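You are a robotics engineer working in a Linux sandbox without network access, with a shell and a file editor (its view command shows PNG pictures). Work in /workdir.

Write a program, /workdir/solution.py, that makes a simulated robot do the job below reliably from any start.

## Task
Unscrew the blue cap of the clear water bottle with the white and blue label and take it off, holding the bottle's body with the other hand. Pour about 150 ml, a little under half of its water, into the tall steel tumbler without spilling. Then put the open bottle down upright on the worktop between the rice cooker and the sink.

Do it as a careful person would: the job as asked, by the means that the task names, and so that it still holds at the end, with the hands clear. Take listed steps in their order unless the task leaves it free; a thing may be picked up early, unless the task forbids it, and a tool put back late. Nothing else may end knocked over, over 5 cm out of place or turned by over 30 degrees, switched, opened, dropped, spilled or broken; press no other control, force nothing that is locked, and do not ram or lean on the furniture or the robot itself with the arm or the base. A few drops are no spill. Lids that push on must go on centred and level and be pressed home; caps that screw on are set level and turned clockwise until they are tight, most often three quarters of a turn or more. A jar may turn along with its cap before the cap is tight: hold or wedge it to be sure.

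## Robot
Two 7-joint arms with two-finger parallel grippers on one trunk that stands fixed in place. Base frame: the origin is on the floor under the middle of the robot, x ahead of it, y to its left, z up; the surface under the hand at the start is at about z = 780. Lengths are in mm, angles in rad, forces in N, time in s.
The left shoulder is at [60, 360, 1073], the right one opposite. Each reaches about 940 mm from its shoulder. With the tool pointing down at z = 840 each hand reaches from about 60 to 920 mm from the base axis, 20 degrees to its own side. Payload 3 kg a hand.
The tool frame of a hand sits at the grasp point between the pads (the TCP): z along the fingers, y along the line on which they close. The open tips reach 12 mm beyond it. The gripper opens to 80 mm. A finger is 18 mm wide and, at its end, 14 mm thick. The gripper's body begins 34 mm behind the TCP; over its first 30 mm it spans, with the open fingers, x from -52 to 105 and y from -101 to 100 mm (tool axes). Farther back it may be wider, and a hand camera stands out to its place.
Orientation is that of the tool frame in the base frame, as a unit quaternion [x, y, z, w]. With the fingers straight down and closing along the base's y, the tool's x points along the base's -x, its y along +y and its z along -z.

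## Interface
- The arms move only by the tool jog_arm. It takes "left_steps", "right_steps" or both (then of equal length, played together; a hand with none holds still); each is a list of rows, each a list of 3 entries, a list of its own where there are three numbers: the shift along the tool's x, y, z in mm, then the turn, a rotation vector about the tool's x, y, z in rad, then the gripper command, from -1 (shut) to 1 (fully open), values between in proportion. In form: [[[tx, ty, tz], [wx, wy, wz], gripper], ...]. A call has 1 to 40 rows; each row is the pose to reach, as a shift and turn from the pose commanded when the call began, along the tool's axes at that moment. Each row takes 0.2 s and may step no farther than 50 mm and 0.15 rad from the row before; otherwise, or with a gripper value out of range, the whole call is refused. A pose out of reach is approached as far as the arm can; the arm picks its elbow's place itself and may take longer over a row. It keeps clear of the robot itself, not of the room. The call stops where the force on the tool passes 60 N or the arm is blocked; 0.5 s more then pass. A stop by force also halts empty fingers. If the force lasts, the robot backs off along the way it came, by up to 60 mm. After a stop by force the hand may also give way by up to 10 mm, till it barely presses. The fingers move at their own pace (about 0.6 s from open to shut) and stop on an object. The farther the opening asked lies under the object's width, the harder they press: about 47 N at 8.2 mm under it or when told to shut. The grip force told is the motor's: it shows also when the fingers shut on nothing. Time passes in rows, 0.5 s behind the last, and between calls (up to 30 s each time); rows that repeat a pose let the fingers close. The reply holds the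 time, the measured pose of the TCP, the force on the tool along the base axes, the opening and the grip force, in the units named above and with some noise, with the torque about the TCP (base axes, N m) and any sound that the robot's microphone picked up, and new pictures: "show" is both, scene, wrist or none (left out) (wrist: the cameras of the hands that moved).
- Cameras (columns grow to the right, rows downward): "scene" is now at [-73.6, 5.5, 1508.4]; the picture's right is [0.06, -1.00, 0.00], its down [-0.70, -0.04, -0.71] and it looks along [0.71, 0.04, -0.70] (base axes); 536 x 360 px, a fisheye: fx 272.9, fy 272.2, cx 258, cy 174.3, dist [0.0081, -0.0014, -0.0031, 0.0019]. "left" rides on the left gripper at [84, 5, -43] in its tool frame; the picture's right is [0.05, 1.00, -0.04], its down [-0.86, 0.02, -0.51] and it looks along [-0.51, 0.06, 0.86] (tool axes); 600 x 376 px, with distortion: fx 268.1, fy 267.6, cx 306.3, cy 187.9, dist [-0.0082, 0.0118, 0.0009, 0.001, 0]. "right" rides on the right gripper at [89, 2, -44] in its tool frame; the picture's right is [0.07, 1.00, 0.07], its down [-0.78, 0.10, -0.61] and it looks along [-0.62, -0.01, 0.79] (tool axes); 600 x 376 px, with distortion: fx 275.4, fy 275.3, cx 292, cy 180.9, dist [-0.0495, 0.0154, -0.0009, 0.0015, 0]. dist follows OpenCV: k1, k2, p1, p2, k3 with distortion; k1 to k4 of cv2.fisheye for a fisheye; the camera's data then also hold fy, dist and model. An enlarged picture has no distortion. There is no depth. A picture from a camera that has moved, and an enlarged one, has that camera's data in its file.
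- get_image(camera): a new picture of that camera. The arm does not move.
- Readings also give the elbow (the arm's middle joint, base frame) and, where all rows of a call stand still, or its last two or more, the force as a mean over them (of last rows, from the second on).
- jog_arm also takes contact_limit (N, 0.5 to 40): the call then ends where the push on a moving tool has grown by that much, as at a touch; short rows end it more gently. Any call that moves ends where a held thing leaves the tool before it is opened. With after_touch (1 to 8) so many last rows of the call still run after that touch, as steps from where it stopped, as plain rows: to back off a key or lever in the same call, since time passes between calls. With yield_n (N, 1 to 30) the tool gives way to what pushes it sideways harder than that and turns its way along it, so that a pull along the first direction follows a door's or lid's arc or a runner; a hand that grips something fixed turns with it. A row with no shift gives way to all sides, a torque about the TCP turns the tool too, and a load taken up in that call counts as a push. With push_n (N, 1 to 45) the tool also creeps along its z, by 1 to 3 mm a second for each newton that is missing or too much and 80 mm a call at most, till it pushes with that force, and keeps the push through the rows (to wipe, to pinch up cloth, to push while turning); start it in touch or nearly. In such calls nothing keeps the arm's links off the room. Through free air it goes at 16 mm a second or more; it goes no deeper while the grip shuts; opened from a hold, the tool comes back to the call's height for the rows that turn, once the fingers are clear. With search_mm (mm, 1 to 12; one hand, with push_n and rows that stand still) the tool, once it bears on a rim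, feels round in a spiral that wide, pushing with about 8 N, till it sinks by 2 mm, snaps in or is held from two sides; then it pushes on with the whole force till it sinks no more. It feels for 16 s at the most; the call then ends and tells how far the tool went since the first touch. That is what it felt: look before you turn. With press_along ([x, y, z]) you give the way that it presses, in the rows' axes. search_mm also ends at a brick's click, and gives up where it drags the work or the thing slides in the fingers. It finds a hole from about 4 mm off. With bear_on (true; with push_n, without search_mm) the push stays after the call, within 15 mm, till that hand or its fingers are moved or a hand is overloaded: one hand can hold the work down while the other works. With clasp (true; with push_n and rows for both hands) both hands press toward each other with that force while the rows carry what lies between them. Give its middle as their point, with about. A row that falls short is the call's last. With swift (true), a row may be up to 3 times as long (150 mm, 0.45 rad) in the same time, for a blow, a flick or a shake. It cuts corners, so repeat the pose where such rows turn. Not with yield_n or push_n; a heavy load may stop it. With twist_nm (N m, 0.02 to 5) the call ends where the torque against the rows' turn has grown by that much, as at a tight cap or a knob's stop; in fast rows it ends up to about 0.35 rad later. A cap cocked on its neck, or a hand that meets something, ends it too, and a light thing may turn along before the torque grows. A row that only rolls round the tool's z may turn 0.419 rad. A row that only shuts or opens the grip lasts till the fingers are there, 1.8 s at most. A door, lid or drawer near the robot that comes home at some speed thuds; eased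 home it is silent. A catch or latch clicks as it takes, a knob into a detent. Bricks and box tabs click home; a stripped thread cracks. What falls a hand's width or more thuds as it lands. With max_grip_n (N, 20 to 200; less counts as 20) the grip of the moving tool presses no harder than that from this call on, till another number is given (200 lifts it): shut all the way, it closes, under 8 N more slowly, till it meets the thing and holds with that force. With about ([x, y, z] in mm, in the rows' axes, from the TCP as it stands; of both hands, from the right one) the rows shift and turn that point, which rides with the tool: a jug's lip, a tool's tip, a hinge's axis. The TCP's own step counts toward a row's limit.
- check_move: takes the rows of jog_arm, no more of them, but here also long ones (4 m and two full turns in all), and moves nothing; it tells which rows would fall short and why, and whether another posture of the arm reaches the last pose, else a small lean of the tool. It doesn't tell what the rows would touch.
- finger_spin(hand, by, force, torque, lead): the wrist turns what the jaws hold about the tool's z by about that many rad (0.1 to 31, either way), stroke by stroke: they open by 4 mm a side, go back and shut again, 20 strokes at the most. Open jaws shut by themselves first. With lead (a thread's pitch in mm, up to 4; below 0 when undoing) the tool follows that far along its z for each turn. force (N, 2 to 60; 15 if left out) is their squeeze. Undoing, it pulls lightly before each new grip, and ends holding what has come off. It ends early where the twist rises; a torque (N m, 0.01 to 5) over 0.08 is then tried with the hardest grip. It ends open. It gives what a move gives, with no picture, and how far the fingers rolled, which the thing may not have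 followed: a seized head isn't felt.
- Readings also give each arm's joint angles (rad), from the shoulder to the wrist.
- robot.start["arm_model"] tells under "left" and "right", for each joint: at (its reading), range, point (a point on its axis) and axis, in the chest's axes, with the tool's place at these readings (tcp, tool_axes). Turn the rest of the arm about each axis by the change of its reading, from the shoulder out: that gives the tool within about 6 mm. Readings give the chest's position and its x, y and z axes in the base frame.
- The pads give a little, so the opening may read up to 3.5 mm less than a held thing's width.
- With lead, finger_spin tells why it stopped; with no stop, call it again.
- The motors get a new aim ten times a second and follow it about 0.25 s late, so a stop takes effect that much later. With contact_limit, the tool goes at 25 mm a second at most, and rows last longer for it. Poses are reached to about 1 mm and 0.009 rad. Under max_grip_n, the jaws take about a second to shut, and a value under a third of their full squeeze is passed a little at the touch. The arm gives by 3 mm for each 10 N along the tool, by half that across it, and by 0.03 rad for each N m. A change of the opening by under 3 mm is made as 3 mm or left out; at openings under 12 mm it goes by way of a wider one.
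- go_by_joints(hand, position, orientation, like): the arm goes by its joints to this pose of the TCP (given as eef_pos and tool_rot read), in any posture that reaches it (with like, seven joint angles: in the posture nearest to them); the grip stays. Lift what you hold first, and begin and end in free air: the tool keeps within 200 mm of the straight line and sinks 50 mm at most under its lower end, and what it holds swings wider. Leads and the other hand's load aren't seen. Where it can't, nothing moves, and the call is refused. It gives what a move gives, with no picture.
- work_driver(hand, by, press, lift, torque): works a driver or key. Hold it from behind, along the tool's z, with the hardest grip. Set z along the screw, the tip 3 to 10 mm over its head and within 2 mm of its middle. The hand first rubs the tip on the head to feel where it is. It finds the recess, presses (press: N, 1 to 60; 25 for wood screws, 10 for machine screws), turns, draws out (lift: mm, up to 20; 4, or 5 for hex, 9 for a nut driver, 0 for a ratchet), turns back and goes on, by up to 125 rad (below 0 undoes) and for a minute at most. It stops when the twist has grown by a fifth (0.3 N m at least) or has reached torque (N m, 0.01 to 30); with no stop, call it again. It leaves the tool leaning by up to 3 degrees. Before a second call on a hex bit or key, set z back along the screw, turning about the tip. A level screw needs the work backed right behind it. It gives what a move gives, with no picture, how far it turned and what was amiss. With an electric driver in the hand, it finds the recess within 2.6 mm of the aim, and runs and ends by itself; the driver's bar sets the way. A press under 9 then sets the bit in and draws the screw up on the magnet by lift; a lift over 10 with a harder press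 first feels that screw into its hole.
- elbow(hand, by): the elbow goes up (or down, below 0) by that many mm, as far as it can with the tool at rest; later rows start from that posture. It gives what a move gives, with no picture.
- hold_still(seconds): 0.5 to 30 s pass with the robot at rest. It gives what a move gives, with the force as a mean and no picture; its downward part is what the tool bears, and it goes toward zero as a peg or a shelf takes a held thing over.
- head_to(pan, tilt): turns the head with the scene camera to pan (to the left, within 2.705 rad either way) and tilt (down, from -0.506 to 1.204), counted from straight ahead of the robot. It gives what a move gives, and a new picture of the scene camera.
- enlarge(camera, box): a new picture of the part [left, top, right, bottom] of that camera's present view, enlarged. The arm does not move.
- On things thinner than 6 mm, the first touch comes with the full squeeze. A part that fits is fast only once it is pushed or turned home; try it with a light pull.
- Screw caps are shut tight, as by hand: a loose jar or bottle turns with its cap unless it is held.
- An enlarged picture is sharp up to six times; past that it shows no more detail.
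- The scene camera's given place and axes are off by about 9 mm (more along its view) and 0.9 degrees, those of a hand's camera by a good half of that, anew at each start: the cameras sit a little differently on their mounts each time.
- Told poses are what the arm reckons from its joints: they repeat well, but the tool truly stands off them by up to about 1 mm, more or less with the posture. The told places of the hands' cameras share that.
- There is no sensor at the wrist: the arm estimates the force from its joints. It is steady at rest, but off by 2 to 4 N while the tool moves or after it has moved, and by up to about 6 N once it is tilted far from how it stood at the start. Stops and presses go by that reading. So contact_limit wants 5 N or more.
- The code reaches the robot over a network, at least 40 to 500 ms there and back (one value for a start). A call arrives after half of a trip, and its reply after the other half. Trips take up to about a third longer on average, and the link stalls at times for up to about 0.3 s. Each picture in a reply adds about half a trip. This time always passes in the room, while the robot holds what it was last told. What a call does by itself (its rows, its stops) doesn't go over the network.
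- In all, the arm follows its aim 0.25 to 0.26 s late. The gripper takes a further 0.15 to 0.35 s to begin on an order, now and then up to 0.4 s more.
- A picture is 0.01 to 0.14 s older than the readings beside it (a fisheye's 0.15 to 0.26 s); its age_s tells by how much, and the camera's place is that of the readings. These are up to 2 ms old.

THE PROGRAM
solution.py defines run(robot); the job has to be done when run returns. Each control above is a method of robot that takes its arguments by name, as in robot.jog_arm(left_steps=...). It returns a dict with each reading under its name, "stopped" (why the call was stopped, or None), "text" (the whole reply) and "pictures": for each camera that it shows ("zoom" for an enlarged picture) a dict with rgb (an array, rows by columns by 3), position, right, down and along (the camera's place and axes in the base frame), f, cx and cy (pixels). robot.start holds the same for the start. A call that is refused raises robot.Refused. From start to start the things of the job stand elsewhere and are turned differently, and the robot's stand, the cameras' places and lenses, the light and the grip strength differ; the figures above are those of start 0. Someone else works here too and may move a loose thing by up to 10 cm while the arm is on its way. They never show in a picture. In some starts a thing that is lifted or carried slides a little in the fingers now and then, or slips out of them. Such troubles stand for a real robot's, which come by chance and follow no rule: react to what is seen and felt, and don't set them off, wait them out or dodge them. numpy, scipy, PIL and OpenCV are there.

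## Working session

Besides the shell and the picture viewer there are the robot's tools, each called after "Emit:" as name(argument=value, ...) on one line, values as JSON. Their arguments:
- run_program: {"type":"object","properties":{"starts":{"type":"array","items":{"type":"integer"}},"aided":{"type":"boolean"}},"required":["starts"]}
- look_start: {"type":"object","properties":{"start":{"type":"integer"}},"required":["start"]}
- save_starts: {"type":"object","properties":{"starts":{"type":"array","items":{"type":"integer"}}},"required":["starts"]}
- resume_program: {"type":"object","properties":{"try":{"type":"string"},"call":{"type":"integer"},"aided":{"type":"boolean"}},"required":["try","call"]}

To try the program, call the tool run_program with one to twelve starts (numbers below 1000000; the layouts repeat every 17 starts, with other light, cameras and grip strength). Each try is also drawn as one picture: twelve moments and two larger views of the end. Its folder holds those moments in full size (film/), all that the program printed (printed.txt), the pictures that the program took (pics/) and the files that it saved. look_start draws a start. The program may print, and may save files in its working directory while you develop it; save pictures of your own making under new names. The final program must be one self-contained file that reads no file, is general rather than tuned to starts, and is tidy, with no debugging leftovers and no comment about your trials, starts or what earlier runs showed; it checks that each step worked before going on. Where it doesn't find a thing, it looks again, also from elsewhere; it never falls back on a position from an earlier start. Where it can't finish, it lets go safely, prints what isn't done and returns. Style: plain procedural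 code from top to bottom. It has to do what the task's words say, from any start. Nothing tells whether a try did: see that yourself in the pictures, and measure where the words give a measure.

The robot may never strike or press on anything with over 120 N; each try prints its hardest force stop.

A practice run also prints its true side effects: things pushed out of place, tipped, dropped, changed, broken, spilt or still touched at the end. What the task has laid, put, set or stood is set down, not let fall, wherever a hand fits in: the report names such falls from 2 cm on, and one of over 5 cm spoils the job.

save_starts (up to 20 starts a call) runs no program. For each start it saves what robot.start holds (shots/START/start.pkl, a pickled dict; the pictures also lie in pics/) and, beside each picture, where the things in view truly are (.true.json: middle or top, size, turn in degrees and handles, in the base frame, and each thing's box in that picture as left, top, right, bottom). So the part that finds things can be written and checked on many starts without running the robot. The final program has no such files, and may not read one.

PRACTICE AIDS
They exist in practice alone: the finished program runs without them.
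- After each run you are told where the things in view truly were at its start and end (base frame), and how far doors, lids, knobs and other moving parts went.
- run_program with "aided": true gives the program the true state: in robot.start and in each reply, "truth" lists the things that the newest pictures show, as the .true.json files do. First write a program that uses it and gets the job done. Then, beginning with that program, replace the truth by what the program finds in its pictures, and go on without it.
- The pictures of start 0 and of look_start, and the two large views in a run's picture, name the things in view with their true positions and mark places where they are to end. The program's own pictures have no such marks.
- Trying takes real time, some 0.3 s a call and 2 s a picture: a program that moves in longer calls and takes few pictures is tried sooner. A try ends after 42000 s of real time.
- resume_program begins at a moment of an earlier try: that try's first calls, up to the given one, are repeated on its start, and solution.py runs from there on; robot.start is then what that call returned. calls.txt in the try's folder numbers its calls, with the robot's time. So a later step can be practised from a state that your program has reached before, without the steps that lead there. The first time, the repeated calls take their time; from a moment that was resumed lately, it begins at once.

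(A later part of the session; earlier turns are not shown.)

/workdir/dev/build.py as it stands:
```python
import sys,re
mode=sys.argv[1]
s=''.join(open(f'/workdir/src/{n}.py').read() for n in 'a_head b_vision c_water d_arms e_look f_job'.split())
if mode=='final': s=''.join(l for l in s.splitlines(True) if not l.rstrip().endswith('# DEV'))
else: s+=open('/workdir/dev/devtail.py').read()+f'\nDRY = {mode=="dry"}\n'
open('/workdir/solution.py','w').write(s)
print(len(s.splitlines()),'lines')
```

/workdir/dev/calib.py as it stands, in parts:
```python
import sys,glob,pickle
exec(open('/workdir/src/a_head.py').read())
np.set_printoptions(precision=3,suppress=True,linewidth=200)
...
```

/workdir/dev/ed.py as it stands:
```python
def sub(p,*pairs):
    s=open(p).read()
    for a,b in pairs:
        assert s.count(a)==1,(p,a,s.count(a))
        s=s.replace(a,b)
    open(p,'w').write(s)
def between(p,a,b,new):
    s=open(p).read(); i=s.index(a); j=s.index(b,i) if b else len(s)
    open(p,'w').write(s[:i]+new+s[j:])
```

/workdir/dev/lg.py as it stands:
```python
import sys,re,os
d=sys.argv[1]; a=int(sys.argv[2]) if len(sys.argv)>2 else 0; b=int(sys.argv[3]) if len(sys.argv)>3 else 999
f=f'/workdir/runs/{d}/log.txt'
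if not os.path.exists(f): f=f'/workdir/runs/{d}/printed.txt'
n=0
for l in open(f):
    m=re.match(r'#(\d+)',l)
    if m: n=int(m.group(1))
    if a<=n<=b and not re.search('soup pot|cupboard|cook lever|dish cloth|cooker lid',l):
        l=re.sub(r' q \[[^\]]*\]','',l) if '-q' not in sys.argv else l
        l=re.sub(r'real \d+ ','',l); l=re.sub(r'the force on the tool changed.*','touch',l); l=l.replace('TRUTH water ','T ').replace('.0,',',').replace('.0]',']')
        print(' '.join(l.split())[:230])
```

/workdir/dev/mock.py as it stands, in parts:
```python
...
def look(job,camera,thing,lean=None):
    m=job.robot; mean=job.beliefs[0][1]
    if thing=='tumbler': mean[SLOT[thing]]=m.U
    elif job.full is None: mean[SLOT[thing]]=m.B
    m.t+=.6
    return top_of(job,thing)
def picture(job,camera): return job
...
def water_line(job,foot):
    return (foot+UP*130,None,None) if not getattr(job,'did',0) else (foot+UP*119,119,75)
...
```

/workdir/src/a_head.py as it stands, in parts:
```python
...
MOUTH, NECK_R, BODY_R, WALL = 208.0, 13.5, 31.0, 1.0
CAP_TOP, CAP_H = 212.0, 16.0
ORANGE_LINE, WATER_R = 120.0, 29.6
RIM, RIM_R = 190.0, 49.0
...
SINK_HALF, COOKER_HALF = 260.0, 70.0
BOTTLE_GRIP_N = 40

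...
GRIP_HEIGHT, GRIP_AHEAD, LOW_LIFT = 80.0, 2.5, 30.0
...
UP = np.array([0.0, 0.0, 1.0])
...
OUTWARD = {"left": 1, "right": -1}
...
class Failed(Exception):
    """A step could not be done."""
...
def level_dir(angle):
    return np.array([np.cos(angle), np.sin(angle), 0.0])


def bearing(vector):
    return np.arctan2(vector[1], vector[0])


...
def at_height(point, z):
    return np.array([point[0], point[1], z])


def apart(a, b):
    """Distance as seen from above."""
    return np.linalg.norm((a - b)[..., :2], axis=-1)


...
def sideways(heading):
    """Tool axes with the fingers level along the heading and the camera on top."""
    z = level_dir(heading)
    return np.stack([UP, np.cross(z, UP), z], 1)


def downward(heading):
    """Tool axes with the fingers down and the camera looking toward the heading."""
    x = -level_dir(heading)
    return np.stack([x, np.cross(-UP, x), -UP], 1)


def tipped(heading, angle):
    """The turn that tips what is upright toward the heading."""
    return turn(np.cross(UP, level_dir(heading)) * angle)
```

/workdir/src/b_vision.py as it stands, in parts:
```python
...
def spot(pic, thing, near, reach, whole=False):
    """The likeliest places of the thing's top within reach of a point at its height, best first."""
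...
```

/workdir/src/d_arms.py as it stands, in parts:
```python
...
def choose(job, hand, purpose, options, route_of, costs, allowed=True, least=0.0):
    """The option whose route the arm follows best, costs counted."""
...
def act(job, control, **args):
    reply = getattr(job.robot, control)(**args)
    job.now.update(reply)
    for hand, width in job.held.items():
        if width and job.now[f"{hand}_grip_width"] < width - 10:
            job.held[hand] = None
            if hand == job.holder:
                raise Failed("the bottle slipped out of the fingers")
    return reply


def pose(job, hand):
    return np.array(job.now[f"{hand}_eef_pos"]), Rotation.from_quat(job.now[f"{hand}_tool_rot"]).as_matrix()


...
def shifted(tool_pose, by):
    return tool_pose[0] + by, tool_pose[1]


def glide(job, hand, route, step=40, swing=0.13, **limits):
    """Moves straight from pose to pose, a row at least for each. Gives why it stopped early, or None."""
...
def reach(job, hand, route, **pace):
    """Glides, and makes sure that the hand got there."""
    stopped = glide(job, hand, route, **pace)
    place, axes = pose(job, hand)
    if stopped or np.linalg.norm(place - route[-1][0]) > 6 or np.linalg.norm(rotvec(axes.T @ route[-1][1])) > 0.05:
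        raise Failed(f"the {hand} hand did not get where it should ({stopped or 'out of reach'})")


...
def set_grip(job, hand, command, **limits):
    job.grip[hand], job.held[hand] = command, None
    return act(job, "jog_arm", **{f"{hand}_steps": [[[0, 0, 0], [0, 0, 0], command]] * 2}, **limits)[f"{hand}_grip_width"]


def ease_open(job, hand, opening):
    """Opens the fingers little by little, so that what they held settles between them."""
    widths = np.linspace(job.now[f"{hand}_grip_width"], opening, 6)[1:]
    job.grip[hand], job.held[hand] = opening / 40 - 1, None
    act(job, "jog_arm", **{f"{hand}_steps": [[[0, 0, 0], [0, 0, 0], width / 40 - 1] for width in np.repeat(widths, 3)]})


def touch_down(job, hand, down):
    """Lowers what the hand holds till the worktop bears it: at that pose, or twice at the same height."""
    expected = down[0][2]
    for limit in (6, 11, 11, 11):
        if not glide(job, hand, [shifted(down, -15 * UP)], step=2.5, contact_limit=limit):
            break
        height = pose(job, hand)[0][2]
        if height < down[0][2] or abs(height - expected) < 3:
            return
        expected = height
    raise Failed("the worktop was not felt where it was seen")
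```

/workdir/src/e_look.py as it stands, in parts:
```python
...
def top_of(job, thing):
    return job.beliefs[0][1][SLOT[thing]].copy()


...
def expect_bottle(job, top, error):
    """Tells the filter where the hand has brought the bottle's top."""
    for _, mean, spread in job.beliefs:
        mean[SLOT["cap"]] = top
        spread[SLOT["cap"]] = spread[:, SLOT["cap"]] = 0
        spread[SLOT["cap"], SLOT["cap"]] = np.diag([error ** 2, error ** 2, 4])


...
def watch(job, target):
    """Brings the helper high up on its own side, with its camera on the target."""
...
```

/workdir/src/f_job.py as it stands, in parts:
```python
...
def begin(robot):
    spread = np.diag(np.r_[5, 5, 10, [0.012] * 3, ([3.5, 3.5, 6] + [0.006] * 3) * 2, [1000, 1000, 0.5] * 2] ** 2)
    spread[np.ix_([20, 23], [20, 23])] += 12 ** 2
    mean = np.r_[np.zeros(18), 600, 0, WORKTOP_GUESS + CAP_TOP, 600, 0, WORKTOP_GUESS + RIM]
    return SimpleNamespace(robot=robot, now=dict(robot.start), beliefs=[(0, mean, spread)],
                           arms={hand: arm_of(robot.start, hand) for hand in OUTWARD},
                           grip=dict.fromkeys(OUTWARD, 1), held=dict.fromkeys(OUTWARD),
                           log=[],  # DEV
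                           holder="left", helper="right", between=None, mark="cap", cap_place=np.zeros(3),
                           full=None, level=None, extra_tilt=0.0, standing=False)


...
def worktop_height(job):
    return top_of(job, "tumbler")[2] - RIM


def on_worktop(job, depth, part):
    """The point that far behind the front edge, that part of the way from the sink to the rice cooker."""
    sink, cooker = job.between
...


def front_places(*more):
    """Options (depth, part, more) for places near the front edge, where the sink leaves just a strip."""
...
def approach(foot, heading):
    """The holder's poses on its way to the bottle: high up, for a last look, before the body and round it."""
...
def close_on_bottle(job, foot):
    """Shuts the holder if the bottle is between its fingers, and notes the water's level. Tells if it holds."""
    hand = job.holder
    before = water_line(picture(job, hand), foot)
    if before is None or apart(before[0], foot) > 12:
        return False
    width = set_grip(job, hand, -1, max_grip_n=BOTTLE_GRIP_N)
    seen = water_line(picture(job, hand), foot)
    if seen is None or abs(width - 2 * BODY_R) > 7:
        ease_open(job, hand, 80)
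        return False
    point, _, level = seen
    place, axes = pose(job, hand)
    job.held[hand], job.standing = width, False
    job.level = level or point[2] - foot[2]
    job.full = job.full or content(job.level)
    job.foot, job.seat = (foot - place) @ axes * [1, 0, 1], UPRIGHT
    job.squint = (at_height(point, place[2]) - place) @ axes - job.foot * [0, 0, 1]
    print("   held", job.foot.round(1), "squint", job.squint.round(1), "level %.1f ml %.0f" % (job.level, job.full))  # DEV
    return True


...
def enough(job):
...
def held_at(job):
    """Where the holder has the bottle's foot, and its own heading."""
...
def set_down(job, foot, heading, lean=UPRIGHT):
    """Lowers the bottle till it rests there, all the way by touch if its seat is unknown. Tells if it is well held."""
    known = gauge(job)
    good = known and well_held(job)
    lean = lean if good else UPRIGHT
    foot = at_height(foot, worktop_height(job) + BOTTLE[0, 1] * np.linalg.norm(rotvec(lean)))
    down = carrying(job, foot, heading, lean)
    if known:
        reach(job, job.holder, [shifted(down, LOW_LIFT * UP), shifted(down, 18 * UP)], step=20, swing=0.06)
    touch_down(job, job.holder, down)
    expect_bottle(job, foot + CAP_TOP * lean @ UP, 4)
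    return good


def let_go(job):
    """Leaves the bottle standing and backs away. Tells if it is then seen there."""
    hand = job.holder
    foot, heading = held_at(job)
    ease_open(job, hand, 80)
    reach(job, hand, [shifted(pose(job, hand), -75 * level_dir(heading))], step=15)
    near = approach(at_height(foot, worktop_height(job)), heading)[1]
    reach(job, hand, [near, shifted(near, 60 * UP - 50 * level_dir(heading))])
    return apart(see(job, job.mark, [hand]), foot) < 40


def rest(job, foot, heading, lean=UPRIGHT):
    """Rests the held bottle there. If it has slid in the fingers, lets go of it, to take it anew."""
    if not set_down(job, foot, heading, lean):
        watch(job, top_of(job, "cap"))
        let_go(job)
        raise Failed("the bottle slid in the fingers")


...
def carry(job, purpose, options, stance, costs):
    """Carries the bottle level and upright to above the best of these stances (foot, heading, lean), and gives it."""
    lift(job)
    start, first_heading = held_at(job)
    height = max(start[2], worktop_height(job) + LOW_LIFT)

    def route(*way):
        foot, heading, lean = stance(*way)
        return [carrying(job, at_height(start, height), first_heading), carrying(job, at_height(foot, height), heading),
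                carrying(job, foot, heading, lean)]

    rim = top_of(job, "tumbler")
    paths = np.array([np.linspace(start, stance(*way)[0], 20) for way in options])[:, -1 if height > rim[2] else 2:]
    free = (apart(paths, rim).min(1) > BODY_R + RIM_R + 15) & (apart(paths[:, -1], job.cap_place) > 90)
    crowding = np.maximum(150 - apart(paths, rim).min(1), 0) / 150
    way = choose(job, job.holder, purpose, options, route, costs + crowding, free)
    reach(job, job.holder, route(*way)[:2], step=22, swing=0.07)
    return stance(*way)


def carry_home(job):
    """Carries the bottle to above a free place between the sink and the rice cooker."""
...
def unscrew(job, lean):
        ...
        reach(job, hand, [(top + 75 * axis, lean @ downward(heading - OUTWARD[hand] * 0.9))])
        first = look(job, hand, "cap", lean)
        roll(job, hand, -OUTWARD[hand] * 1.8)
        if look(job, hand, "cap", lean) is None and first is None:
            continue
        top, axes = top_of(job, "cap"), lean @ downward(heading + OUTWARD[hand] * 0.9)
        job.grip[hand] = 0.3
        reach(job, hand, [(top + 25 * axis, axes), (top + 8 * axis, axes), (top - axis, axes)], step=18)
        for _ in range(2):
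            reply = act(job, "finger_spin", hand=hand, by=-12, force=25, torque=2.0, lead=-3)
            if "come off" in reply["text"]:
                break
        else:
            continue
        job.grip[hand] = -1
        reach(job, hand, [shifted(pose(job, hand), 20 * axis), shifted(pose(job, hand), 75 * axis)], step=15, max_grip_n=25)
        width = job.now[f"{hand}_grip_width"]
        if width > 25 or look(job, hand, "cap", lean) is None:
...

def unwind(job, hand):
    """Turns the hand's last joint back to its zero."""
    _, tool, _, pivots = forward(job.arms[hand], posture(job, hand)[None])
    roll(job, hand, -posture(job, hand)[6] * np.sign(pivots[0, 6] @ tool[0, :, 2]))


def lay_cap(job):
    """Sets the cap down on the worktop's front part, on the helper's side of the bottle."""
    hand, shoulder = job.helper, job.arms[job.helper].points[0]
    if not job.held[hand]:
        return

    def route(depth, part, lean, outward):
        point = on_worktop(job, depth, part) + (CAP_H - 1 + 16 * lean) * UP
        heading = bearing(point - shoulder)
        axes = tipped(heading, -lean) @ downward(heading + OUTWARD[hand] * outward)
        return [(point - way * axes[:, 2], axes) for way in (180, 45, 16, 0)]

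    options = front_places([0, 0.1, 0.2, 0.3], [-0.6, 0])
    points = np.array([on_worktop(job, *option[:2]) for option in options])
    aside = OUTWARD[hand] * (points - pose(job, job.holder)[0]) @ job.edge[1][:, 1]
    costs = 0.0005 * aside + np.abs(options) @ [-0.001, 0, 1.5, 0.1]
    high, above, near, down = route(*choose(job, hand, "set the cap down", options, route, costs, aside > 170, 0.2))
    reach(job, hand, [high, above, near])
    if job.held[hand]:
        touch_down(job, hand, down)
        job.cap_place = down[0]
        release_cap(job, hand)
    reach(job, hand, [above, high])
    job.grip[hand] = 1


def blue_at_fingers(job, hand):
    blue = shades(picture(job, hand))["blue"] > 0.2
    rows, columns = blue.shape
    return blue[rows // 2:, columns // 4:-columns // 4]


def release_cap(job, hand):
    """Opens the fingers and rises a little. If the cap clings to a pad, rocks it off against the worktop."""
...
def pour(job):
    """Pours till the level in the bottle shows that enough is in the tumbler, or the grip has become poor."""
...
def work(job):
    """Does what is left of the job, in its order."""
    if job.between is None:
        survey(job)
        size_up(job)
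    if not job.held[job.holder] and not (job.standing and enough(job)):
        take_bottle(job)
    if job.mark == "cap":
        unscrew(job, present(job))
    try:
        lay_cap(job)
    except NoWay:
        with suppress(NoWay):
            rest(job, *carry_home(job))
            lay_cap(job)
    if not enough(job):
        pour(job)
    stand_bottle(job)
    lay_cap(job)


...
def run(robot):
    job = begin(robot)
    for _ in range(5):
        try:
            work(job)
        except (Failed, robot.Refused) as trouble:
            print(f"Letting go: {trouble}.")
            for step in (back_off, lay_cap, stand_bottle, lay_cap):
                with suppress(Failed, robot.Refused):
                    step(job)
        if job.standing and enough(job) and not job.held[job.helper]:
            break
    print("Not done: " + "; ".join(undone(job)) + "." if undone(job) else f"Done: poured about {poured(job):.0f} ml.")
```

View /workdir/pics/m.png

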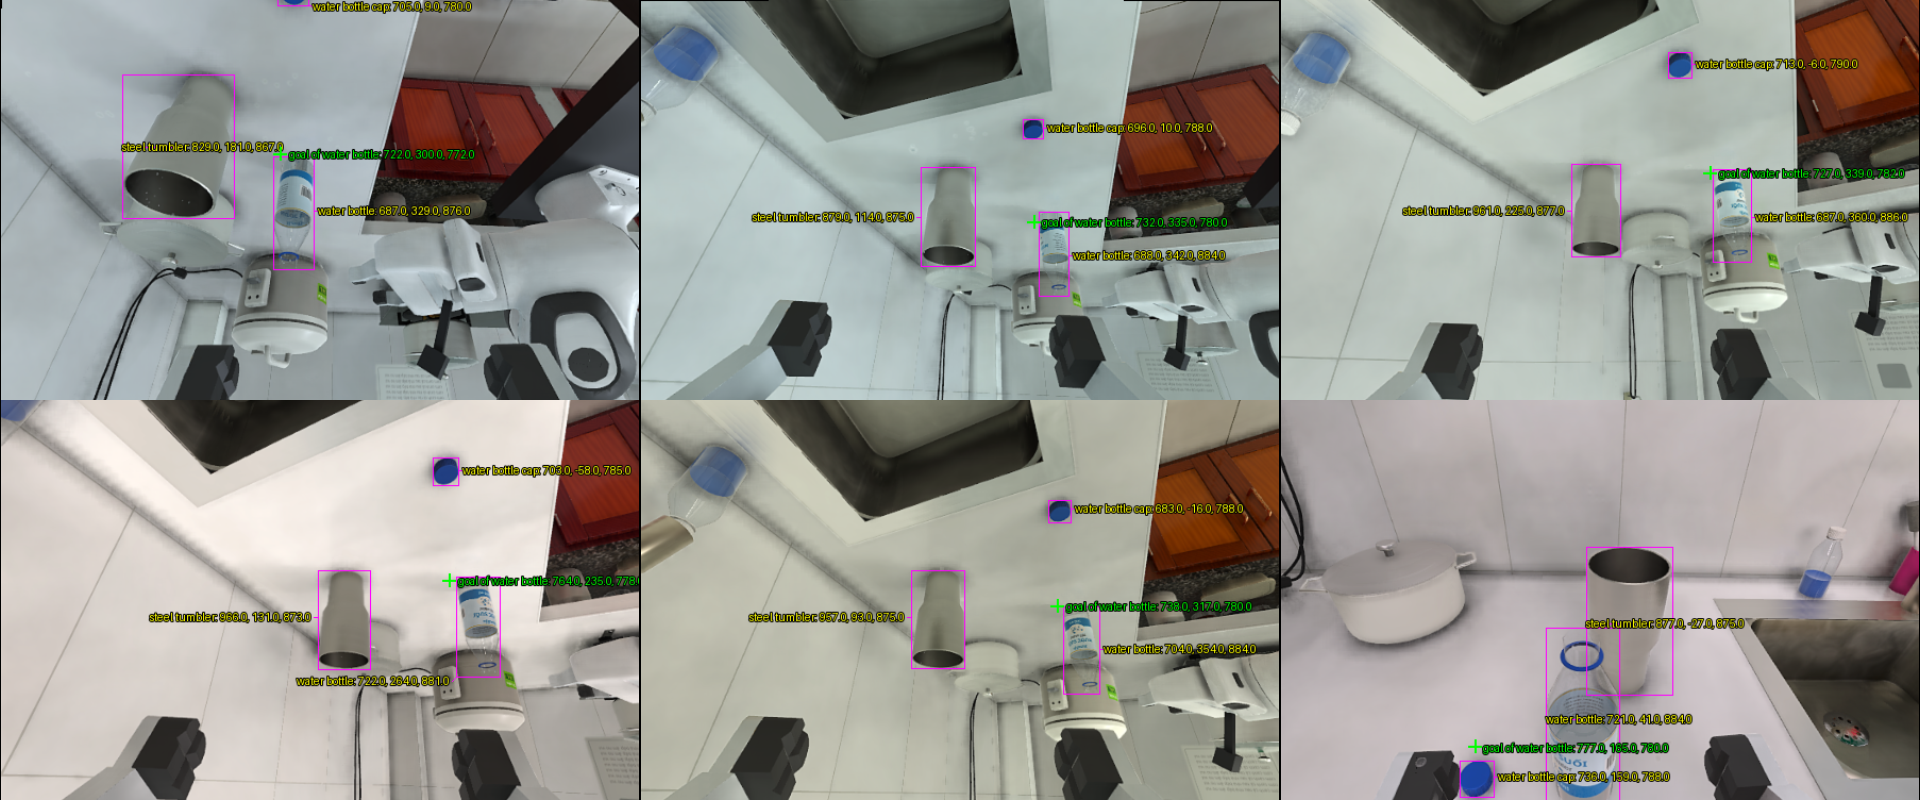

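```bash
cd /workdir && python3 - <<'E'
from PIL import Image, ImageOps
import glob
W=Image.new('RGB',(1800,1000))
for k,s in enumerate((127,123)):
    fs=sorted(glob.glob(f'/workdir/runs/018_start{s}/pics/*_right.png')); print([f[-13:-10] for f in fs])
    pick=[f for f in fs if int(f[-13:-10])>=86]
    for j,f in enumerate((pick[0],pick[-1] if s==123 else [f for f in fs if '129' in f[-13:]][0])):
        print(f)
        im=Image.open(f).convert('RGB').crop((150,40,450,206)).resize((900,500),Image.LANCZOS); W.paste(ImageOps.autocontrast(im,cutoff=(8,0)),(j*900,k*500))
W.save('/workdir/pics/m.png')
E
```

```text
['000', '010', '012', '017', '019', '023', '025', '027', '029', '036', '038', '047', '056', '059', '081', '083', '084', '088', '099', '103', '117', '120', '129', '146', '148', '156', '162']
/workdir/runs/018_start127/pics/088_right.png
/workdir/runs/018_start127/pics/129_right.png
['000', '009', '011', '017', '019', '023', '025', '028', '030', '037', '039', '048', '057', '060', '082', '084', '085', '089', '100', '104', '112']
/workdir/runs/018_start123/pics/089_right.png
/workdir/runs/018_start123/pics/112_right.png
```

View /workdir/pics/m.png

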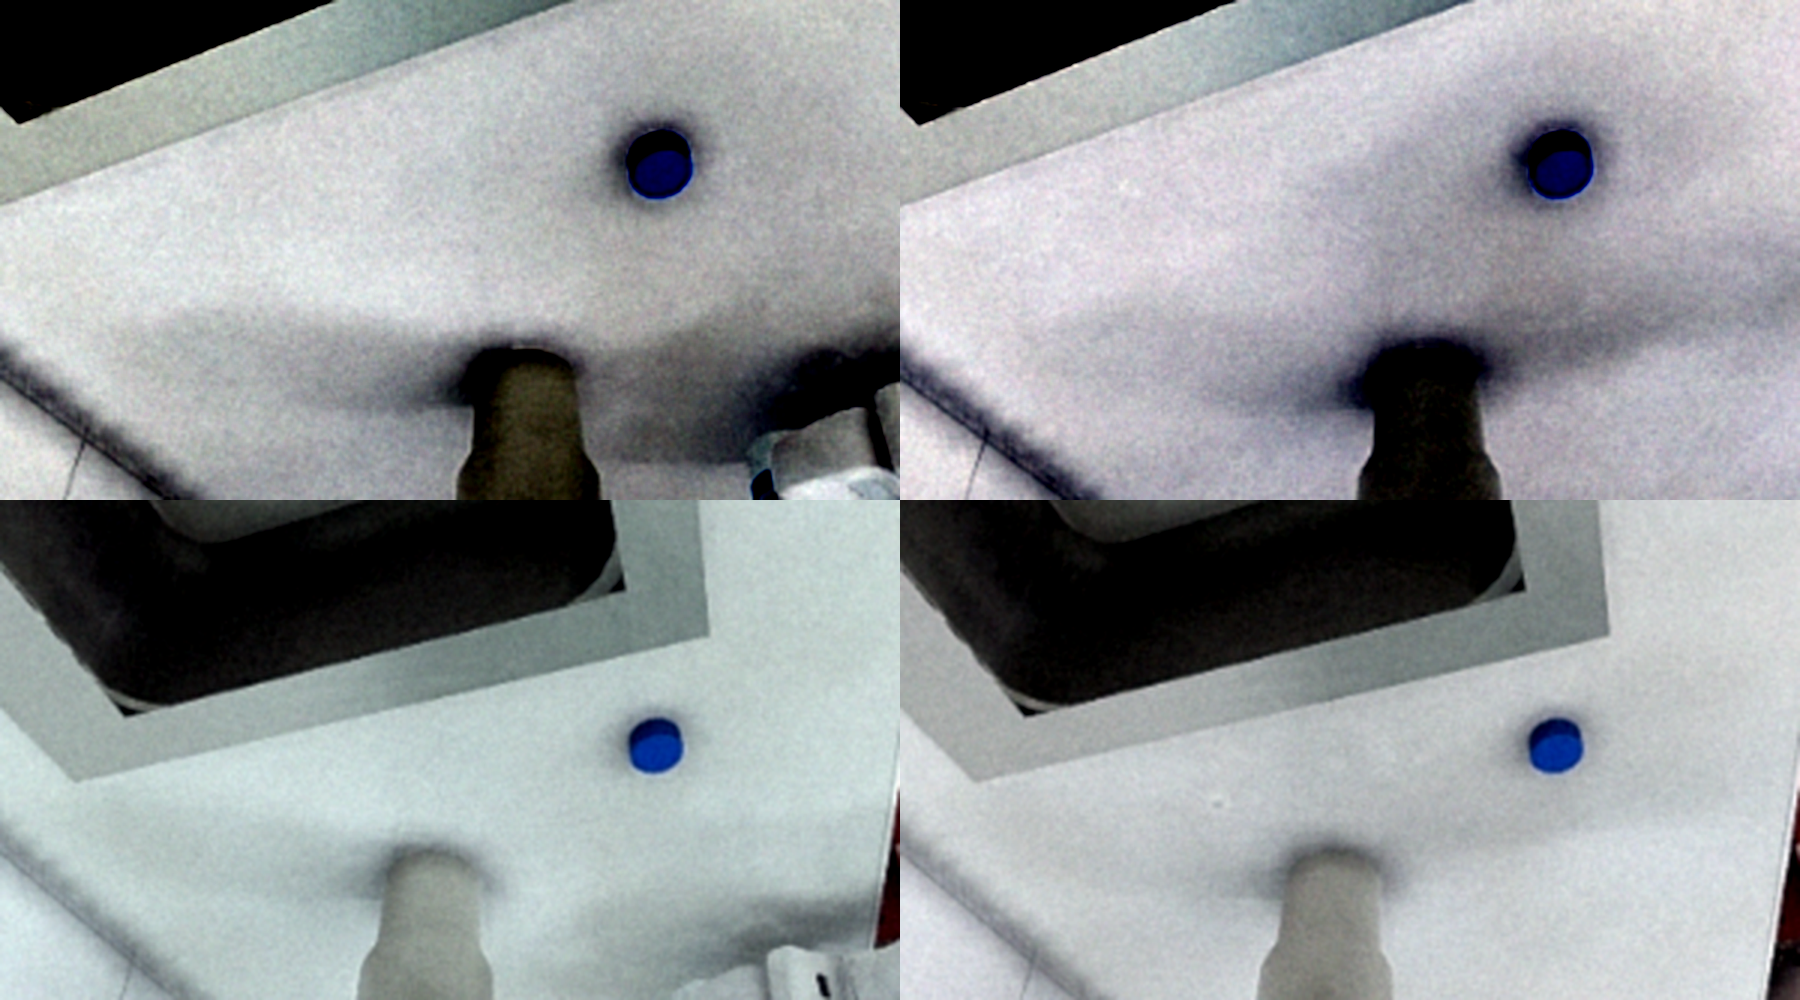

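```bash
cd /workdir && python3 - <<'E'
import sys; sys.path.insert(0,'dev')
from ed import *
sub('src/a_head.py',('CAP_TOP, CAP_H = 212.0, 16.0','CAP_TOP, CAP_H, CAP_R = 212.0, 16.0, 16.0'))
sub('src/d_arms.py',('''            job.held[hand] = None
            if hand == job.holder:
                raise Failed("the bottle slipped out of the fingers")
''','''            job.held[hand] = None
            raise Failed(f"the {'bottle' if hand == job.holder else 'cap'} slipped out of the fingers")
'''),
('''    """Lowers what the hand holds till the worktop bears it: at that pose, or twice at the same height."""''',
 '''    """Lowers the load till it is borne, at that pose or twice at the same height. Gives how much higher that is."""'''),
('''            return
        expected = height''','''            return height - down[0][2]
        expected = height'''))
f='src/f_job.py'
sub(f,('''mark="cap", cap_place=np.zeros(3),''','''mark="cap", cap_loose=False, taken=[],'''),
('''    touch_down(job, job.holder, down)
    expect_bottle(''','''    if touch_down(job, job.holder, down) > 9 and known:
        job.taken.append(foot)
        reach(job, job.holder, [shifted(pose(job, job.holder), LOW_LIFT * UP)], step=12)
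        raise Failed("the bottle met something above the worktop")
    expect_bottle('''),
('''    free = (apart(paths, rim).min(1) > BODY_R + RIM_R + 15) & (apart(paths[:, -1], job.cap_place) > 90)
    crowding = np.maximum(150 - apart(paths, rim).min(1), 0) / 150
    way = choose(job, job.holder, purpose, options, route, costs + crowding, free)
''','''    passing = apart(paths, rim).min(1)
    crowding = np.maximum(150 - passing, 0) / 150 + sum(2 * (apart(paths[:, -1], place) < 90) for place in job.taken)
    way = choose(job, job.holder, purpose, options, route, costs + crowding, passing > BODY_R + RIM_R + 15)
'''))
between(f,'def let_go(job):','def rest(job','''def release_bottle(job):
    """Opens the fingers and backs off a little. If the bottle clings to a pad, rubs it off against the worktop."""
    hand, foot = job.holder, held_at(job)[0]
    ease_open(job, hand)
    place, axes = pose(job, hand)
    for press in range(7, 13):
        before = water_line(picture(job, hand), foot)
        reach(job, hand, [(place - 10 * axes[:, 2], axes)], step=5)
        after = water_line(picture(job, hand), foot - 5 * axes[:, 2])
        if before is None or after is None or apart(before[0], after[0]) < 6:
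            return
        rubs = [(place - press * UP + aside * axes[:, 1], axes) for aside in (0, -8, 8, 0)]
        glide(job, hand, [(place, axes), *rubs, (place, axes)], step=3)
    job.held[hand] = set_grip(job, hand, -1)
    raise Failed("the bottle clings to a finger")


def let_go(job):
    """Leaves the bottle standing and backs away. Tells if it is then seen there."""
    hand = job.holder
    foot, heading = held_at(job)
    release_bottle(job)
    reach(job, hand, [shifted(pose(job, hand), -65 * level_dir(heading))], step=15)
    near = approach(at_height(foot, worktop_height(job)), heading)[1]
    reach(job, hand, [near, shifted(near, 60 * UP - 50 * level_dir(heading))])
    return apart(see(job, job.mark, [hand]), foot) < 40


''')
sub(f,('''        ease_open(job, hand, 80)
        return False''','''        ease_open(job, hand)
        return False'''))
between('src/d_arms.py','def ease_open(','def touch_down(','''def ease_open(job, hand):
    """Opens the fingers little by little, so that what they held settles between them."""
    commands = np.linspace(job.now[f"{hand}_grip_width"] / 40 - 1, 1, 6)[1:].clip(-1, 1)
    job.grip[hand], job.held[hand] = 1, None
    act(job, "jog_arm", **{f"{hand}_steps": [[[0, 0, 0], [0, 0, 0], command] for command in np.repeat(commands, 3)]})


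''')
between(f,'''        for _ in range(2):
            reply = act(job, "finger_spin"''','def unwind(','''        job.cap_loose = True
        if any("come off" in act(job, "finger_spin", hand=hand, by=-12, force=CAP_GRIP_N, torque=2, lead=-3)["text"]
               for _ in range(2)):
            job.mark, job.grip[hand], job.held[hand] = "ring", -1, 2 * CAP_R
            reach(job, hand, [shifted(pose(job, hand), way * axis) for way in (20, 75)], step=15, max_grip_n=CAP_GRIP_N)
            unwind(job, hand)
            return
    raise Failed("the cap did not come off")


''')
sub('src/a_head.py',('BOTTLE_GRIP_N = 40','BOTTLE_GRIP_N, CAP_GRIP_N = 40, 25'))
between(f,'def lay_cap(job):','def blue_at_fingers(','''def lay_cap(job, before_sink=True):
    """Sets the cap down on the worktop's front part, on the helper's side of the bottle."""
    hand, shoulder = job.helper, job.arms[job.helper].points[0]
    if not job.held[hand]:
        return

    def route(depth, part, lean, outward):
        point = on_worktop(job, depth, part) + (CAP_H - 1 + CAP_R * lean) * UP
        heading = bearing(point - shoulder)
        axes = tipped(heading, -lean) @ downward(heading + OUTWARD[hand] * outward)
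        return [(point - way * axes[:, 2], axes) for way in (180, 45, 16, 0)]

    options = front_places([0, 0.1, 0.2, 0.3], [-0.6, 0])
    points = np.array([on_worktop(job, *option[:2]) for option in options])
    aside = OUTWARD[hand] * (points - pose(job, job.holder)[0]) @ job.edge[1][:, 1]
    costs = 0.0005 * aside + np.abs(options) @ [-0.001, 0, 1.5, 0.1]
    allowed = (aside > 170) & ((options[:, 1] > 0) | before_sink)
    high, above, near, down = route(*choose(job, hand, "set the cap down", options, route, costs, allowed, 0.2))
    reach(job, hand, [high, above, near], step=25)
    touch_down(job, hand, down)
    job.cap_loose = False
    job.taken.append(down[0])
    release_cap(job, hand)
    reach(job, hand, [above, high])
    job.grip[hand] = 1


def trace_cap(job):
    """If the loosened cap is not in the hand, finds out whether it is on the neck, or else where it may lie."""
    if not job.cap_loose or job.held[job.helper]:
        return
    job.cap_loose, job.mark = False, "ring"
    below = at_height(pose(job, job.helper)[0], worktop_height(job) + CAP_H)
    pics = [picture(job, "scene"), picture(job, job.helper)]
    if job.held[job.holder]:
        foot, heading = held_at(job)
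        lean = pose(job, job.holder)[1] @ job.seat @ sideways(heading).T
        expect_bottle(job, foot + CAP_TOP * lean @ UP, 4)
        watch(job, top_of(job, "cap"))
        if any(look(job, camera, "cap", lean) is not None for camera in (job.helper, "scene")):
            job.mark = "cap"
            return
    for pic in pics + [picture(job, job.helper)]:
        job.taken += spot(pic, "cap", below, 290)
    print("   taken", np.round(job.taken).tolist())  # DEV


''')
between(f,'''    try:
        lay_cap(job)
    except NoWay:''','    if not enough(job):\n        pour(job)','''    try:
        lay_cap(job, before_sink=False)
    except NoWay:
        with suppress(NoWay):
            rest(job, *carry_home(job))
            lay_cap(job)
''')
sub(f,('for step in (back_off, lay_cap, stand_bottle, lay_cap):','for step in (back_off, trace_cap, stand_bottle):'),
('''            break
    print("Not done''','''            break
    with suppress(Failed, robot.Refused):
        lay_cap(job)
    print("Not done'''))
E
grep -n "^def work" -A60 src/f_job.py; python3 dev/mock.py | cut -c1-330
```

```text
32:def worktop_height(job):
33-    return top_of(job, "tumbler")[2] - RIM
34-
35-
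36-def on_worktop(job, depth, part):
37-    """The point that far behind the front edge, that part of the way from the sink to the rice cooker."""
38-    sink, cooker = job.between
39-    return at_height(job.edge[0] + job.edge[1] @ [depth, sink + part * (cooker - sink), 0], worktop_height(job))
40-
41-
42-def front_places(*more):
43-    """Options (depth, part, more) for places near the front edge, where the sink leaves just a strip."""
44-    options = grid(FRONT_STRIP + np.array([0, 45, 90]), np.arange(-0.21, 0.75, 0.06), *more)
45-    return options[(options[:, 0] == FRONT_STRIP) | (options[:, 1] > 0)]
46-
47-
48-def size_up(job):
49-    """Views the bottle from above and from two sides, which also shows how the camera sits."""
50-    cap = top_of(job, "cap")
51-    hand = job.helper if apart(cap, job.arms[job.helper].points[0]) < DOWN_REACH + 60 else job.holder
52-    shoulder = job.arms[hand].points[0]
53-    heading = bearing(cap - shoulder)
54-    above = at_height(shoulder + level_dir(heading) * min(apart(cap, shoulder) - 20, DOWN_REACH - 20), cap[2] + 110)
55-    glide(job, hand, [(above, downward(heading - OUTWARD[hand] * 0.5))])
56-    for angle in (-1.4, 1.9):
57-        look(job, hand, "cap")
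58-        look(job, hand, "tumbler")
59-        roll(job, hand, OUTWARD[hand] * angle)
60-    look(job, hand, "cap")
61-    look(job, hand, "tumbler")
62-
63-
64-def approach(foot, heading):
65-    """The holder's poses on its way to the bottle: high up, for a last look, before the body and round it."""
66-    axes = sideways(heading)
67-    return [(foot + height * UP - back * axes[:, 2], axes)
68-            for back, height in ((150, 350), (85, 200), (75, GRIP_HEIGHT), (GRIP_AHEAD, GRIP_HEIGHT))]
69-
70-
71-def swing_in(job):
72-    """Brings the holder's tool level above the worktop, with the elbow inward, which leaves the joints room."""
73-    hand, arm, foot = job.holder, job.arms[job.holder], foot_of_bottle(job)
74-    ahead = bearing(foot - arm.points[0])
75-    options = grid(np.arange(0.3, 1.3, 0.15), [0.2, 0.5, 0.8])
76-    routes = [approach(foot, ahead + OUTWARD[hand] * outward)[::-1] for outward, _ in options]
77-    seeds = np.array([[inward - OUTWARD[hand] * ahead, *ELBOW_INWARD] for _, inward in options])
78-    grasps = follow(arm, seeds, np.array([r[0][0] for r in routes]), np.array([r[0][1] for r in routes]), 25)[0]
79-    ease, postures = rehearse(job, hand, routes, grasps)
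80-    best = np.argmax(ease - np.abs(options - [0.75, 0.5]) @ [0.15, 0.1])
81-    print("   swing_in", options[best], ease[best].round(2), ease.max().round(2), grasps[best].round(2))  # DEV
82-    job.log.append(("swing", ease[best], options[best]))  # DEV
83-    if ease[best] <= 0:
84-        raise Failed("the bottle is out of reach")
85-    place, axes = routes[best][-1]
86-    act(job, "go_by_joints", hand=hand, position=place.tolist(),
87-        orientation=Rotation.from_matrix(axes).as_quat().tolist(), like=postures[best].tolist())
88-
89-
90-def take_bottle(job):
91-    """Grips the bottle's body from the side, starting over whenever it is not where it was last seen."""
92-    hand = job.holder
--
471:def work(job):
472-    """Does what is left of the job, in its order."""
473-    if job.between is None:
474-        survey(job)
475-        size_up(job)
476-    if not job.held[job.holder] and not (job.standing and enough(job)):
477-        take_bottle(job)
478-    if job.mark == "cap":
479-        unscrew(job, present(job))
480-    try:
481-        lay_cap(job, before_sink=False)
482-    except NoWay:
483-        with suppress(NoWay):
484-            rest(job, *carry_home(job))
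485-            lay_cap(job)
486-    if not enough(job):
487-        pour(job)
488-    stand_bottle(job)
489-    lay_cap(job)
490-
491-
492-def back_off(job):
493-    """Opens the empty hands that are at the bottle and draws them back."""
494-    for hand in OUTWARD:
495-        place, axes = pose(job, hand)
496-        if not job.held[hand] and (job.grip[hand] < 1 or apart(place, top_of(job, "cap")) < 50):
497-            set_grip(job, hand, 1)
498-            glide(job, hand, [(place - 75 * axes[:, 2], axes)], step=15)
499-
500-
501-def undone(job):
502-    steps = {"the cap is not off": job.mark == "ring",
503-             "the cap is not set down": not job.held[job.helper],
504-             f"about {poured(job):.0f} ml are poured, not {POUR_ML:.0f}": abs(poured(job) - POUR_ML) < 2 * POUR_SLACK,
505-             "the bottle does not stand between the rice cooker and the sink": job.standing}
506-    return [step for step, done in steps.items() if not done]
507-
508-
509-def run(robot):
510-    job = begin(robot)
511-    for _ in range(5):
512-        try:
513-            work(job)
514-        except (Failed, robot.Refused) as trouble:
515-            print(f"Letting go: {trouble}.")
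516-            for step in (back_off, trace_cap, stand_bottle):
517-                with suppress(Failed, robot.Refused):
518-                    step(job)
519-        if job.standing and enough(job) and not job.held[job.helper]:
520-            break
521-    with suppress(Failed, robot.Refused):
522-        lay_cap(job)
523-    print("Not done: " + "; ".join(undone(job)) + "." if undone(job) else f"Done: poured about {poured(job):.0f} ml.")
0 B[  -3. -277.] U[ 123. -178.] right t=137 cpu 1.3 aa (53, 48) room 0.27 pot 163 cook 189 tap 229 watch:0.50 swing:0.50[0.75, 0.5] grip:0.50 bring:0.50[105.0, 0.09, 0.75, 0.0] set:0.50[150.0, 0.45, 0.0, 0.0] watch:0.50 pour:0.42[0.75, 1.25] stand:0.50[150.0, 0.3, 0.6] 
1 B[ -46. -310.] U[ 255. -116.] left t=154 cpu 1.8 aa (25, 50) room 0.25 pot 145 cook 400 tap 211 watch:0.50 swing:0.50[1.05, 0.5] grip:0.50 bring:0.46[60.0, -0.21, 0.45, 0.9] set:-1.00[150.0, 0.69, 0.0, 0.0] stand:0.43[190.0, 0.5, 1.2] set:0.31[60.0, -0.21, 0.2, 0.0] watch:0.50 pour:0.42[1.05, 1.25] stand:0.50[190.0, 0.5, 1.2] 
2 B[ -23. -284.] U[ 91. -65.] right t=138 cpu 1.4 aa (52, 48) room 0.27 pot 233 cook 289 tap 199 watch:0.50 swing:0.50[0.75, 0.5] grip:0.50 bring:0.50[60.0, 0.21, 0.75, 0.0] set:0.47[60.0, 0.51, 0.1, 0.0] watch:0.50 pour:0.42[0.75, 1.25] stand:0.44[150.0, 0.5, 0.3] 
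3 B[ -41. -321.] U[  92. -167.] left t=137 cpu 1.0 aa (43, 37) room 0.25 pot 254 cook 324 tap 159 watch:0.50 swing:0.50[0.75, 0.5] grip:0.50 set:-1.00[150.0, 0.69, 0.0, 0.0] stand:0.50[115.0, 0.5, 0.6] set:0.50[150.0, 0.09, 0.0, 0.0] watch:0.50 pour:0.42[0.75, 1.25] stand:0.50[150.0, 0.5, 0.6] 
4 B[ -47. -315.] U[ 142. -224.] left t=138 cpu 1.0 aa (43, 37) room 0.25 pot 250 cook 338 tap 117 watch:0.50 swing:0.50[0.75, 0.5] grip:0.50 set:-1.00[150.0, 0.69, 0.0, 0.0] stand:0.50[150.0, 0.5, 0.6] set:0.50[60.0, -0.03, 0.0, 0.0] watch:0.50 pour:0.42[0.75, 1.25] stand:0.50[150.0, 0.5, 0.6] 
5 B[ -29. -270.] U[ 183. -113.] left t=136 cpu 1.0 aa (43, 37) room 0.25 pot 198 cook 335 tap 90 watch:0.50 swing:0.50[0.75, 0.5] grip:0.50 set:-1.00[150.0, 0.69, 0.0, 0.0] stand:0.50[150.0, 0.5, 0.6] set:0.50[150.0, 0.03, 0.0, 0.0] watch:0.50 pour:0.42[0.75, 1.25] stand:0.50[150.0, 0.5, 0.6] 
6 B[ -48. -291.] U[ 225. -130.] left t=137 cpu 1.0 aa (43, 37) room 0.25 pot 177 cook 333 tap 130 watch:0.50 swing:0.50[0.75, 0.5] grip:0.50 set:-1.00[150.0, 0.69, 0.0, 0.0] stand:0.50[150.0, 0.5, 0.6] set:0.50[150.0, 0.03, 0.0, 0.0] watch:0.50 pour:0.42[0.75, 1.25] stand:0.50[150.0, 0.5, 0.6] 
7 B[ -10. -290.] U[209. -91.] left t=136 cpu 1.0 aa (43, 37) room 0.25 pot 167 cook 333 tap 105 watch:0.50 swing:0.50[0.75, 0.5] grip:0.50 set:-1.00[150.0, 0.69, 0.0, 0.0] stand:0.50[150.0, 0.5, 0.6] set:0.50[150.0, 0.03, 0.0, 0.0] watch:0.50 pour:0.42[0.75, 1.25] stand:0.50[150.0, 0.5, 0.6] 
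8 B[ -28. -301.] U[  98. -126.] left t=137 cpu 1.0 aa (43, 37) room 0.25 pot 250 cook 327 tap 135 watch:0.50 swing:0.50[0.75, 0.5] grip:0.50 set:-1.00[150.0, 0.69, 0.0, 0.0] stand:0.50[115.0, 0.5, 0.6] set:0.50[150.0, 0.03, 0.0, 0.0] watch:0.50 pour:0.42[0.75, 1.25] stand:0.47[150.0, 0.5, 0.6] 
9 B[ -25. -298.] U[ 227. -216.] left t=138 cpu 1.1 aa (43, 37) room 0.25 pot 232 cook 341 tap 100 watch:0.50 swing:0.50[0.75, 0.5] grip:0.50 set:-1.00[150.0, 0.69, 0.0, 0.0] stand:0.50[150.0, 0.5, 0.6] set:0.50[60.0, -0.03, 0.0, 0.0] watch:0.50 pour:0.42[0.75, 1.25] stand:0.50[150.0, 0.5, 0.6] 
10 B[ -55. -282.] U[ 60. -87.] left t=137 cpu 1.0 aa (43, 37) room 0.25 pot 254 cook 326 tap 138 watch:0.50 swing:0.50[0.75, 0.5] grip:0.50 set:-1.00[150.0, 0.69, 0.0, 0.0] stand:0.50[80.0, 0.5, 0.6] set:0.50[150.0, 0.09, 0.0, 0.0] watch:0.50 pour:0.42[0.9, 1.25] stand:0.45[150.0, 0.5, 0.6] 
11 B[ -69. -277.] U[263. -63.] left t=136 cpu 1.1 aa (41, 83) room 0.25 pot 115 cook 318 tap 113 watch:0.50 swing:0.50[0.75, 0.5] grip:0.50 set:-1.00[150.0, 0.69, 0.0, 0.0] stand:0.50[150.0, 0.5, 0.6] set:0.43[150.0, 0.03, 0.0, 0.0] watch:0.50 pour:0.42[0.75, 1.25] stand:0.50[150.0, 0.5, 0.6] 
12 B[ -30. -302.] U[131. -45.] left t=137 cpu 1.0 aa (43, 37) room 0.24 pot 187 cook 304 tap 140 watch:0.50 swing:0.50[0.75, 0.5] grip:0.50 set:-1.00[150.0, 0.69, 0.0, 0.0] stand:0.50[150.0, 0.5, 0.6] set:0.49[150.0, 0.03, 0.0, 0.0] watch:0.50 pour:0.42[0.75, 1.25] stand:0.43[150.0, 0.5, 0.6] 
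13 B[ -48. -308.] U[ 157. -162.] left t=136 cpu 1.0 aa (43, 36) room 0.25 pot 237 cook 333 tap 102 watch:0.50 swing:0.50[0.75, 0.5] grip:0.50 set:-1.00[150.0, 0.69, 0.0, 0.0] stand:0.50[150.0, 0.5, 0.6] set:0.50[150.0, 0.03, 0.0, 0.0] watch:0.50 pour:0.42[0.75, 1.25] stand:0.50[150.0, 0.5, 0.6] 
14 B[ -86. -284.] U[ 129. -166.] left t=137 cpu 1.0 aa (43, 37) room 0.25 pot 246 cook 325 tap 111 watch:0.50 swing:0.50[0.75, 0.5] grip:0.50 set:-1.00[150.0, 0.69, 0.0, 0.0] stand:0.50[150.0, 0.5, 0.6] set:0.50[150.0, 0.03, 0.0, 0.0] watch:0.50 pour:0.42[0.75, 1.25] stand:0.50[150.0, 0.5, 0.6] 
15 B[  14. -287.] U[132. -62.] left t=137 cpu 1.0 aa (43, 37) room 0.25 pot 196 cook 321 tap 107 watch:0.50 swing:0.50[0.75, 0.5] grip:0.50 set:-1.00[150.0, 0.69, 0.0, 0.0] stand:0.50[150.0, 0.5, 0.6] set:0.50[150.0, 0.03, 0.0, 0.0] watch:0.50 pour:0.42[0.75, 1.25] stand:0.50[150.0, 0.5, 0.6] 
16 B[ -37. -300.] U[235. -69.] left t=135 cpu 1.0 aa (43, 36) room 0.25 pot 131 cook 310 tap 111 watch:0.50 swing:0.50[0.75, 0.5] grip:0.50 set:-1.00[150.0, 0.69, 0.0, 0.0] stand:0.50[150.0, 0.5, 0.6] set:0.50[150.0, 0.03, 0.0, 0.0] watch:0.50 pour:0.42[0.75, 1.25] stand:0.50[150.0, 0.5, 0.6] 
```

```bash
cd /workdir && python3 dev/build.py wet && cat >> solution.py <<'E'

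def _run(robot):
    job = SimpleNamespace(robot=robot, now=dict(robot.start), beliefs=[(0, np.zeros(24), np.eye(24))], grip={"left": -1, "right": 1},
                          held={"left": 60, "right": None}, holder="left", helper="right", foot=np.array([-81, -0.3, -0.7]), mark="ring")
    job.beliefs[0][1][18:] = [689, 328, 984, 829, 181, 962]
    print("Done", let_go(job))
E
```

```text
1244 lines
```

Emit:
resume_program(try="018_start127", call=118, aided=true)

```text
start 127: the program ran to its end; ended at 175 s after 12 calls; force stops 0; side effects: none; picture: runs/025_start127/film.png
truly, at the start (base frame, mm): water bottle middle [715.0, -2.0, 876.0], turned 175.0 degrees; steel tumbler middle [829.0, 181.0, 867.0], turned -39.0 degrees; back worktop top [722.0, 300.0, 772.0], turned -86.0 degrees; water bottle cap middle [715.0, -2.0, 975.0], turned 175.0 degrees
truly, at the end (base frame, mm): water bottle middle [684.0, 328.0, 876.0], turned -175.0 degrees; steel tumbler middle [829.0, 181.0, 867.0], turned -39.0 degrees; back worktop top [722.0, 300.0, 772.0], turned -86.0 degrees; water bottle cap middle [705.0, 9.0, 780.0], turned 47.0 degrees
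truly, parts that move: rice cooker cook lever slides from 0 (shut) to 16 (open) mm: -0 at the start, -0 to -0 on the way, -0 at the end
Done True
```

```bash
cd /workdir && python3 dev/lg.py 025_start127
```

```text
T bottle [689, 328, 876] tilt 0 yaw -168.0
TRUTH steel tumbler [829, 181, 867] tilt 0 yaw -39.0
T bottle cap [705, 9, 780] tilt 0 yaw 47.0
#1 jog_arm left rows 15 t=161.3 [687.9, 327.9, 854.4] F [-0.7, 1.8, 2] w 80.0 0.1
T bottle [680, 334, 876] tilt 0 yaw -175.0
water_line [ -7.9 9. 120.8] 0.17 [ -8.5 8.4 121.8] 0.043
depth 42.75 0.038 0.037
#3 jog_arm left rows 3 t=163.2 [679.7, 322.8, 854.4] F [-0.6, 2.5, 0.7] w 80.0 0.0
T bottle [673, 330, 876] tilt 0 yaw -172.0
water_line [-10.6 7.3 120.9] 0.17 [-11.5 6.6 122.1] 0.048
depth 46.75 0.038 0.035
#5 jog_arm left rows 22 t=168.8 [688, 327.8, 853.9] F [-2.4, 2.1, -2.4] w 80.0 0.1
T bottle [684, 328, 876] tilt 0 yaw -175.0
water_line [ -3.4 3.1 120.5] 0.173 [ -4.3 2.6 121.5] 0.046
depth 47.0 0.037 0.034
#7 jog_arm left rows 3 t=170.7 [679.1, 322.8, 854.6] F [-2.1, 2.8, 1.3] w 80.0 0.0
water_line [ 0.7 5.8 120.6] 0.166 [ -0.4 5.1 121.7] 0.051
depth 35.0 0.04 0.031
#9 jog_arm left rows 5 t=172.9 [623.8, 288.8, 854.8] F [-1.4, 2.8, 1.7] w 80.0 0.1
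#10 jog_arm left rows 5 t=174.7 [572.7, 257.2, 1032.2] F [-1.2, 3.3, 0.6] w 80.0 0.0
look left ring guess [3. 4. 0.] fit [0.8 2.3 1.7]
-> err [ 4.8 -0.1 0.2] sd [1. 1. 1.]
Done True
```

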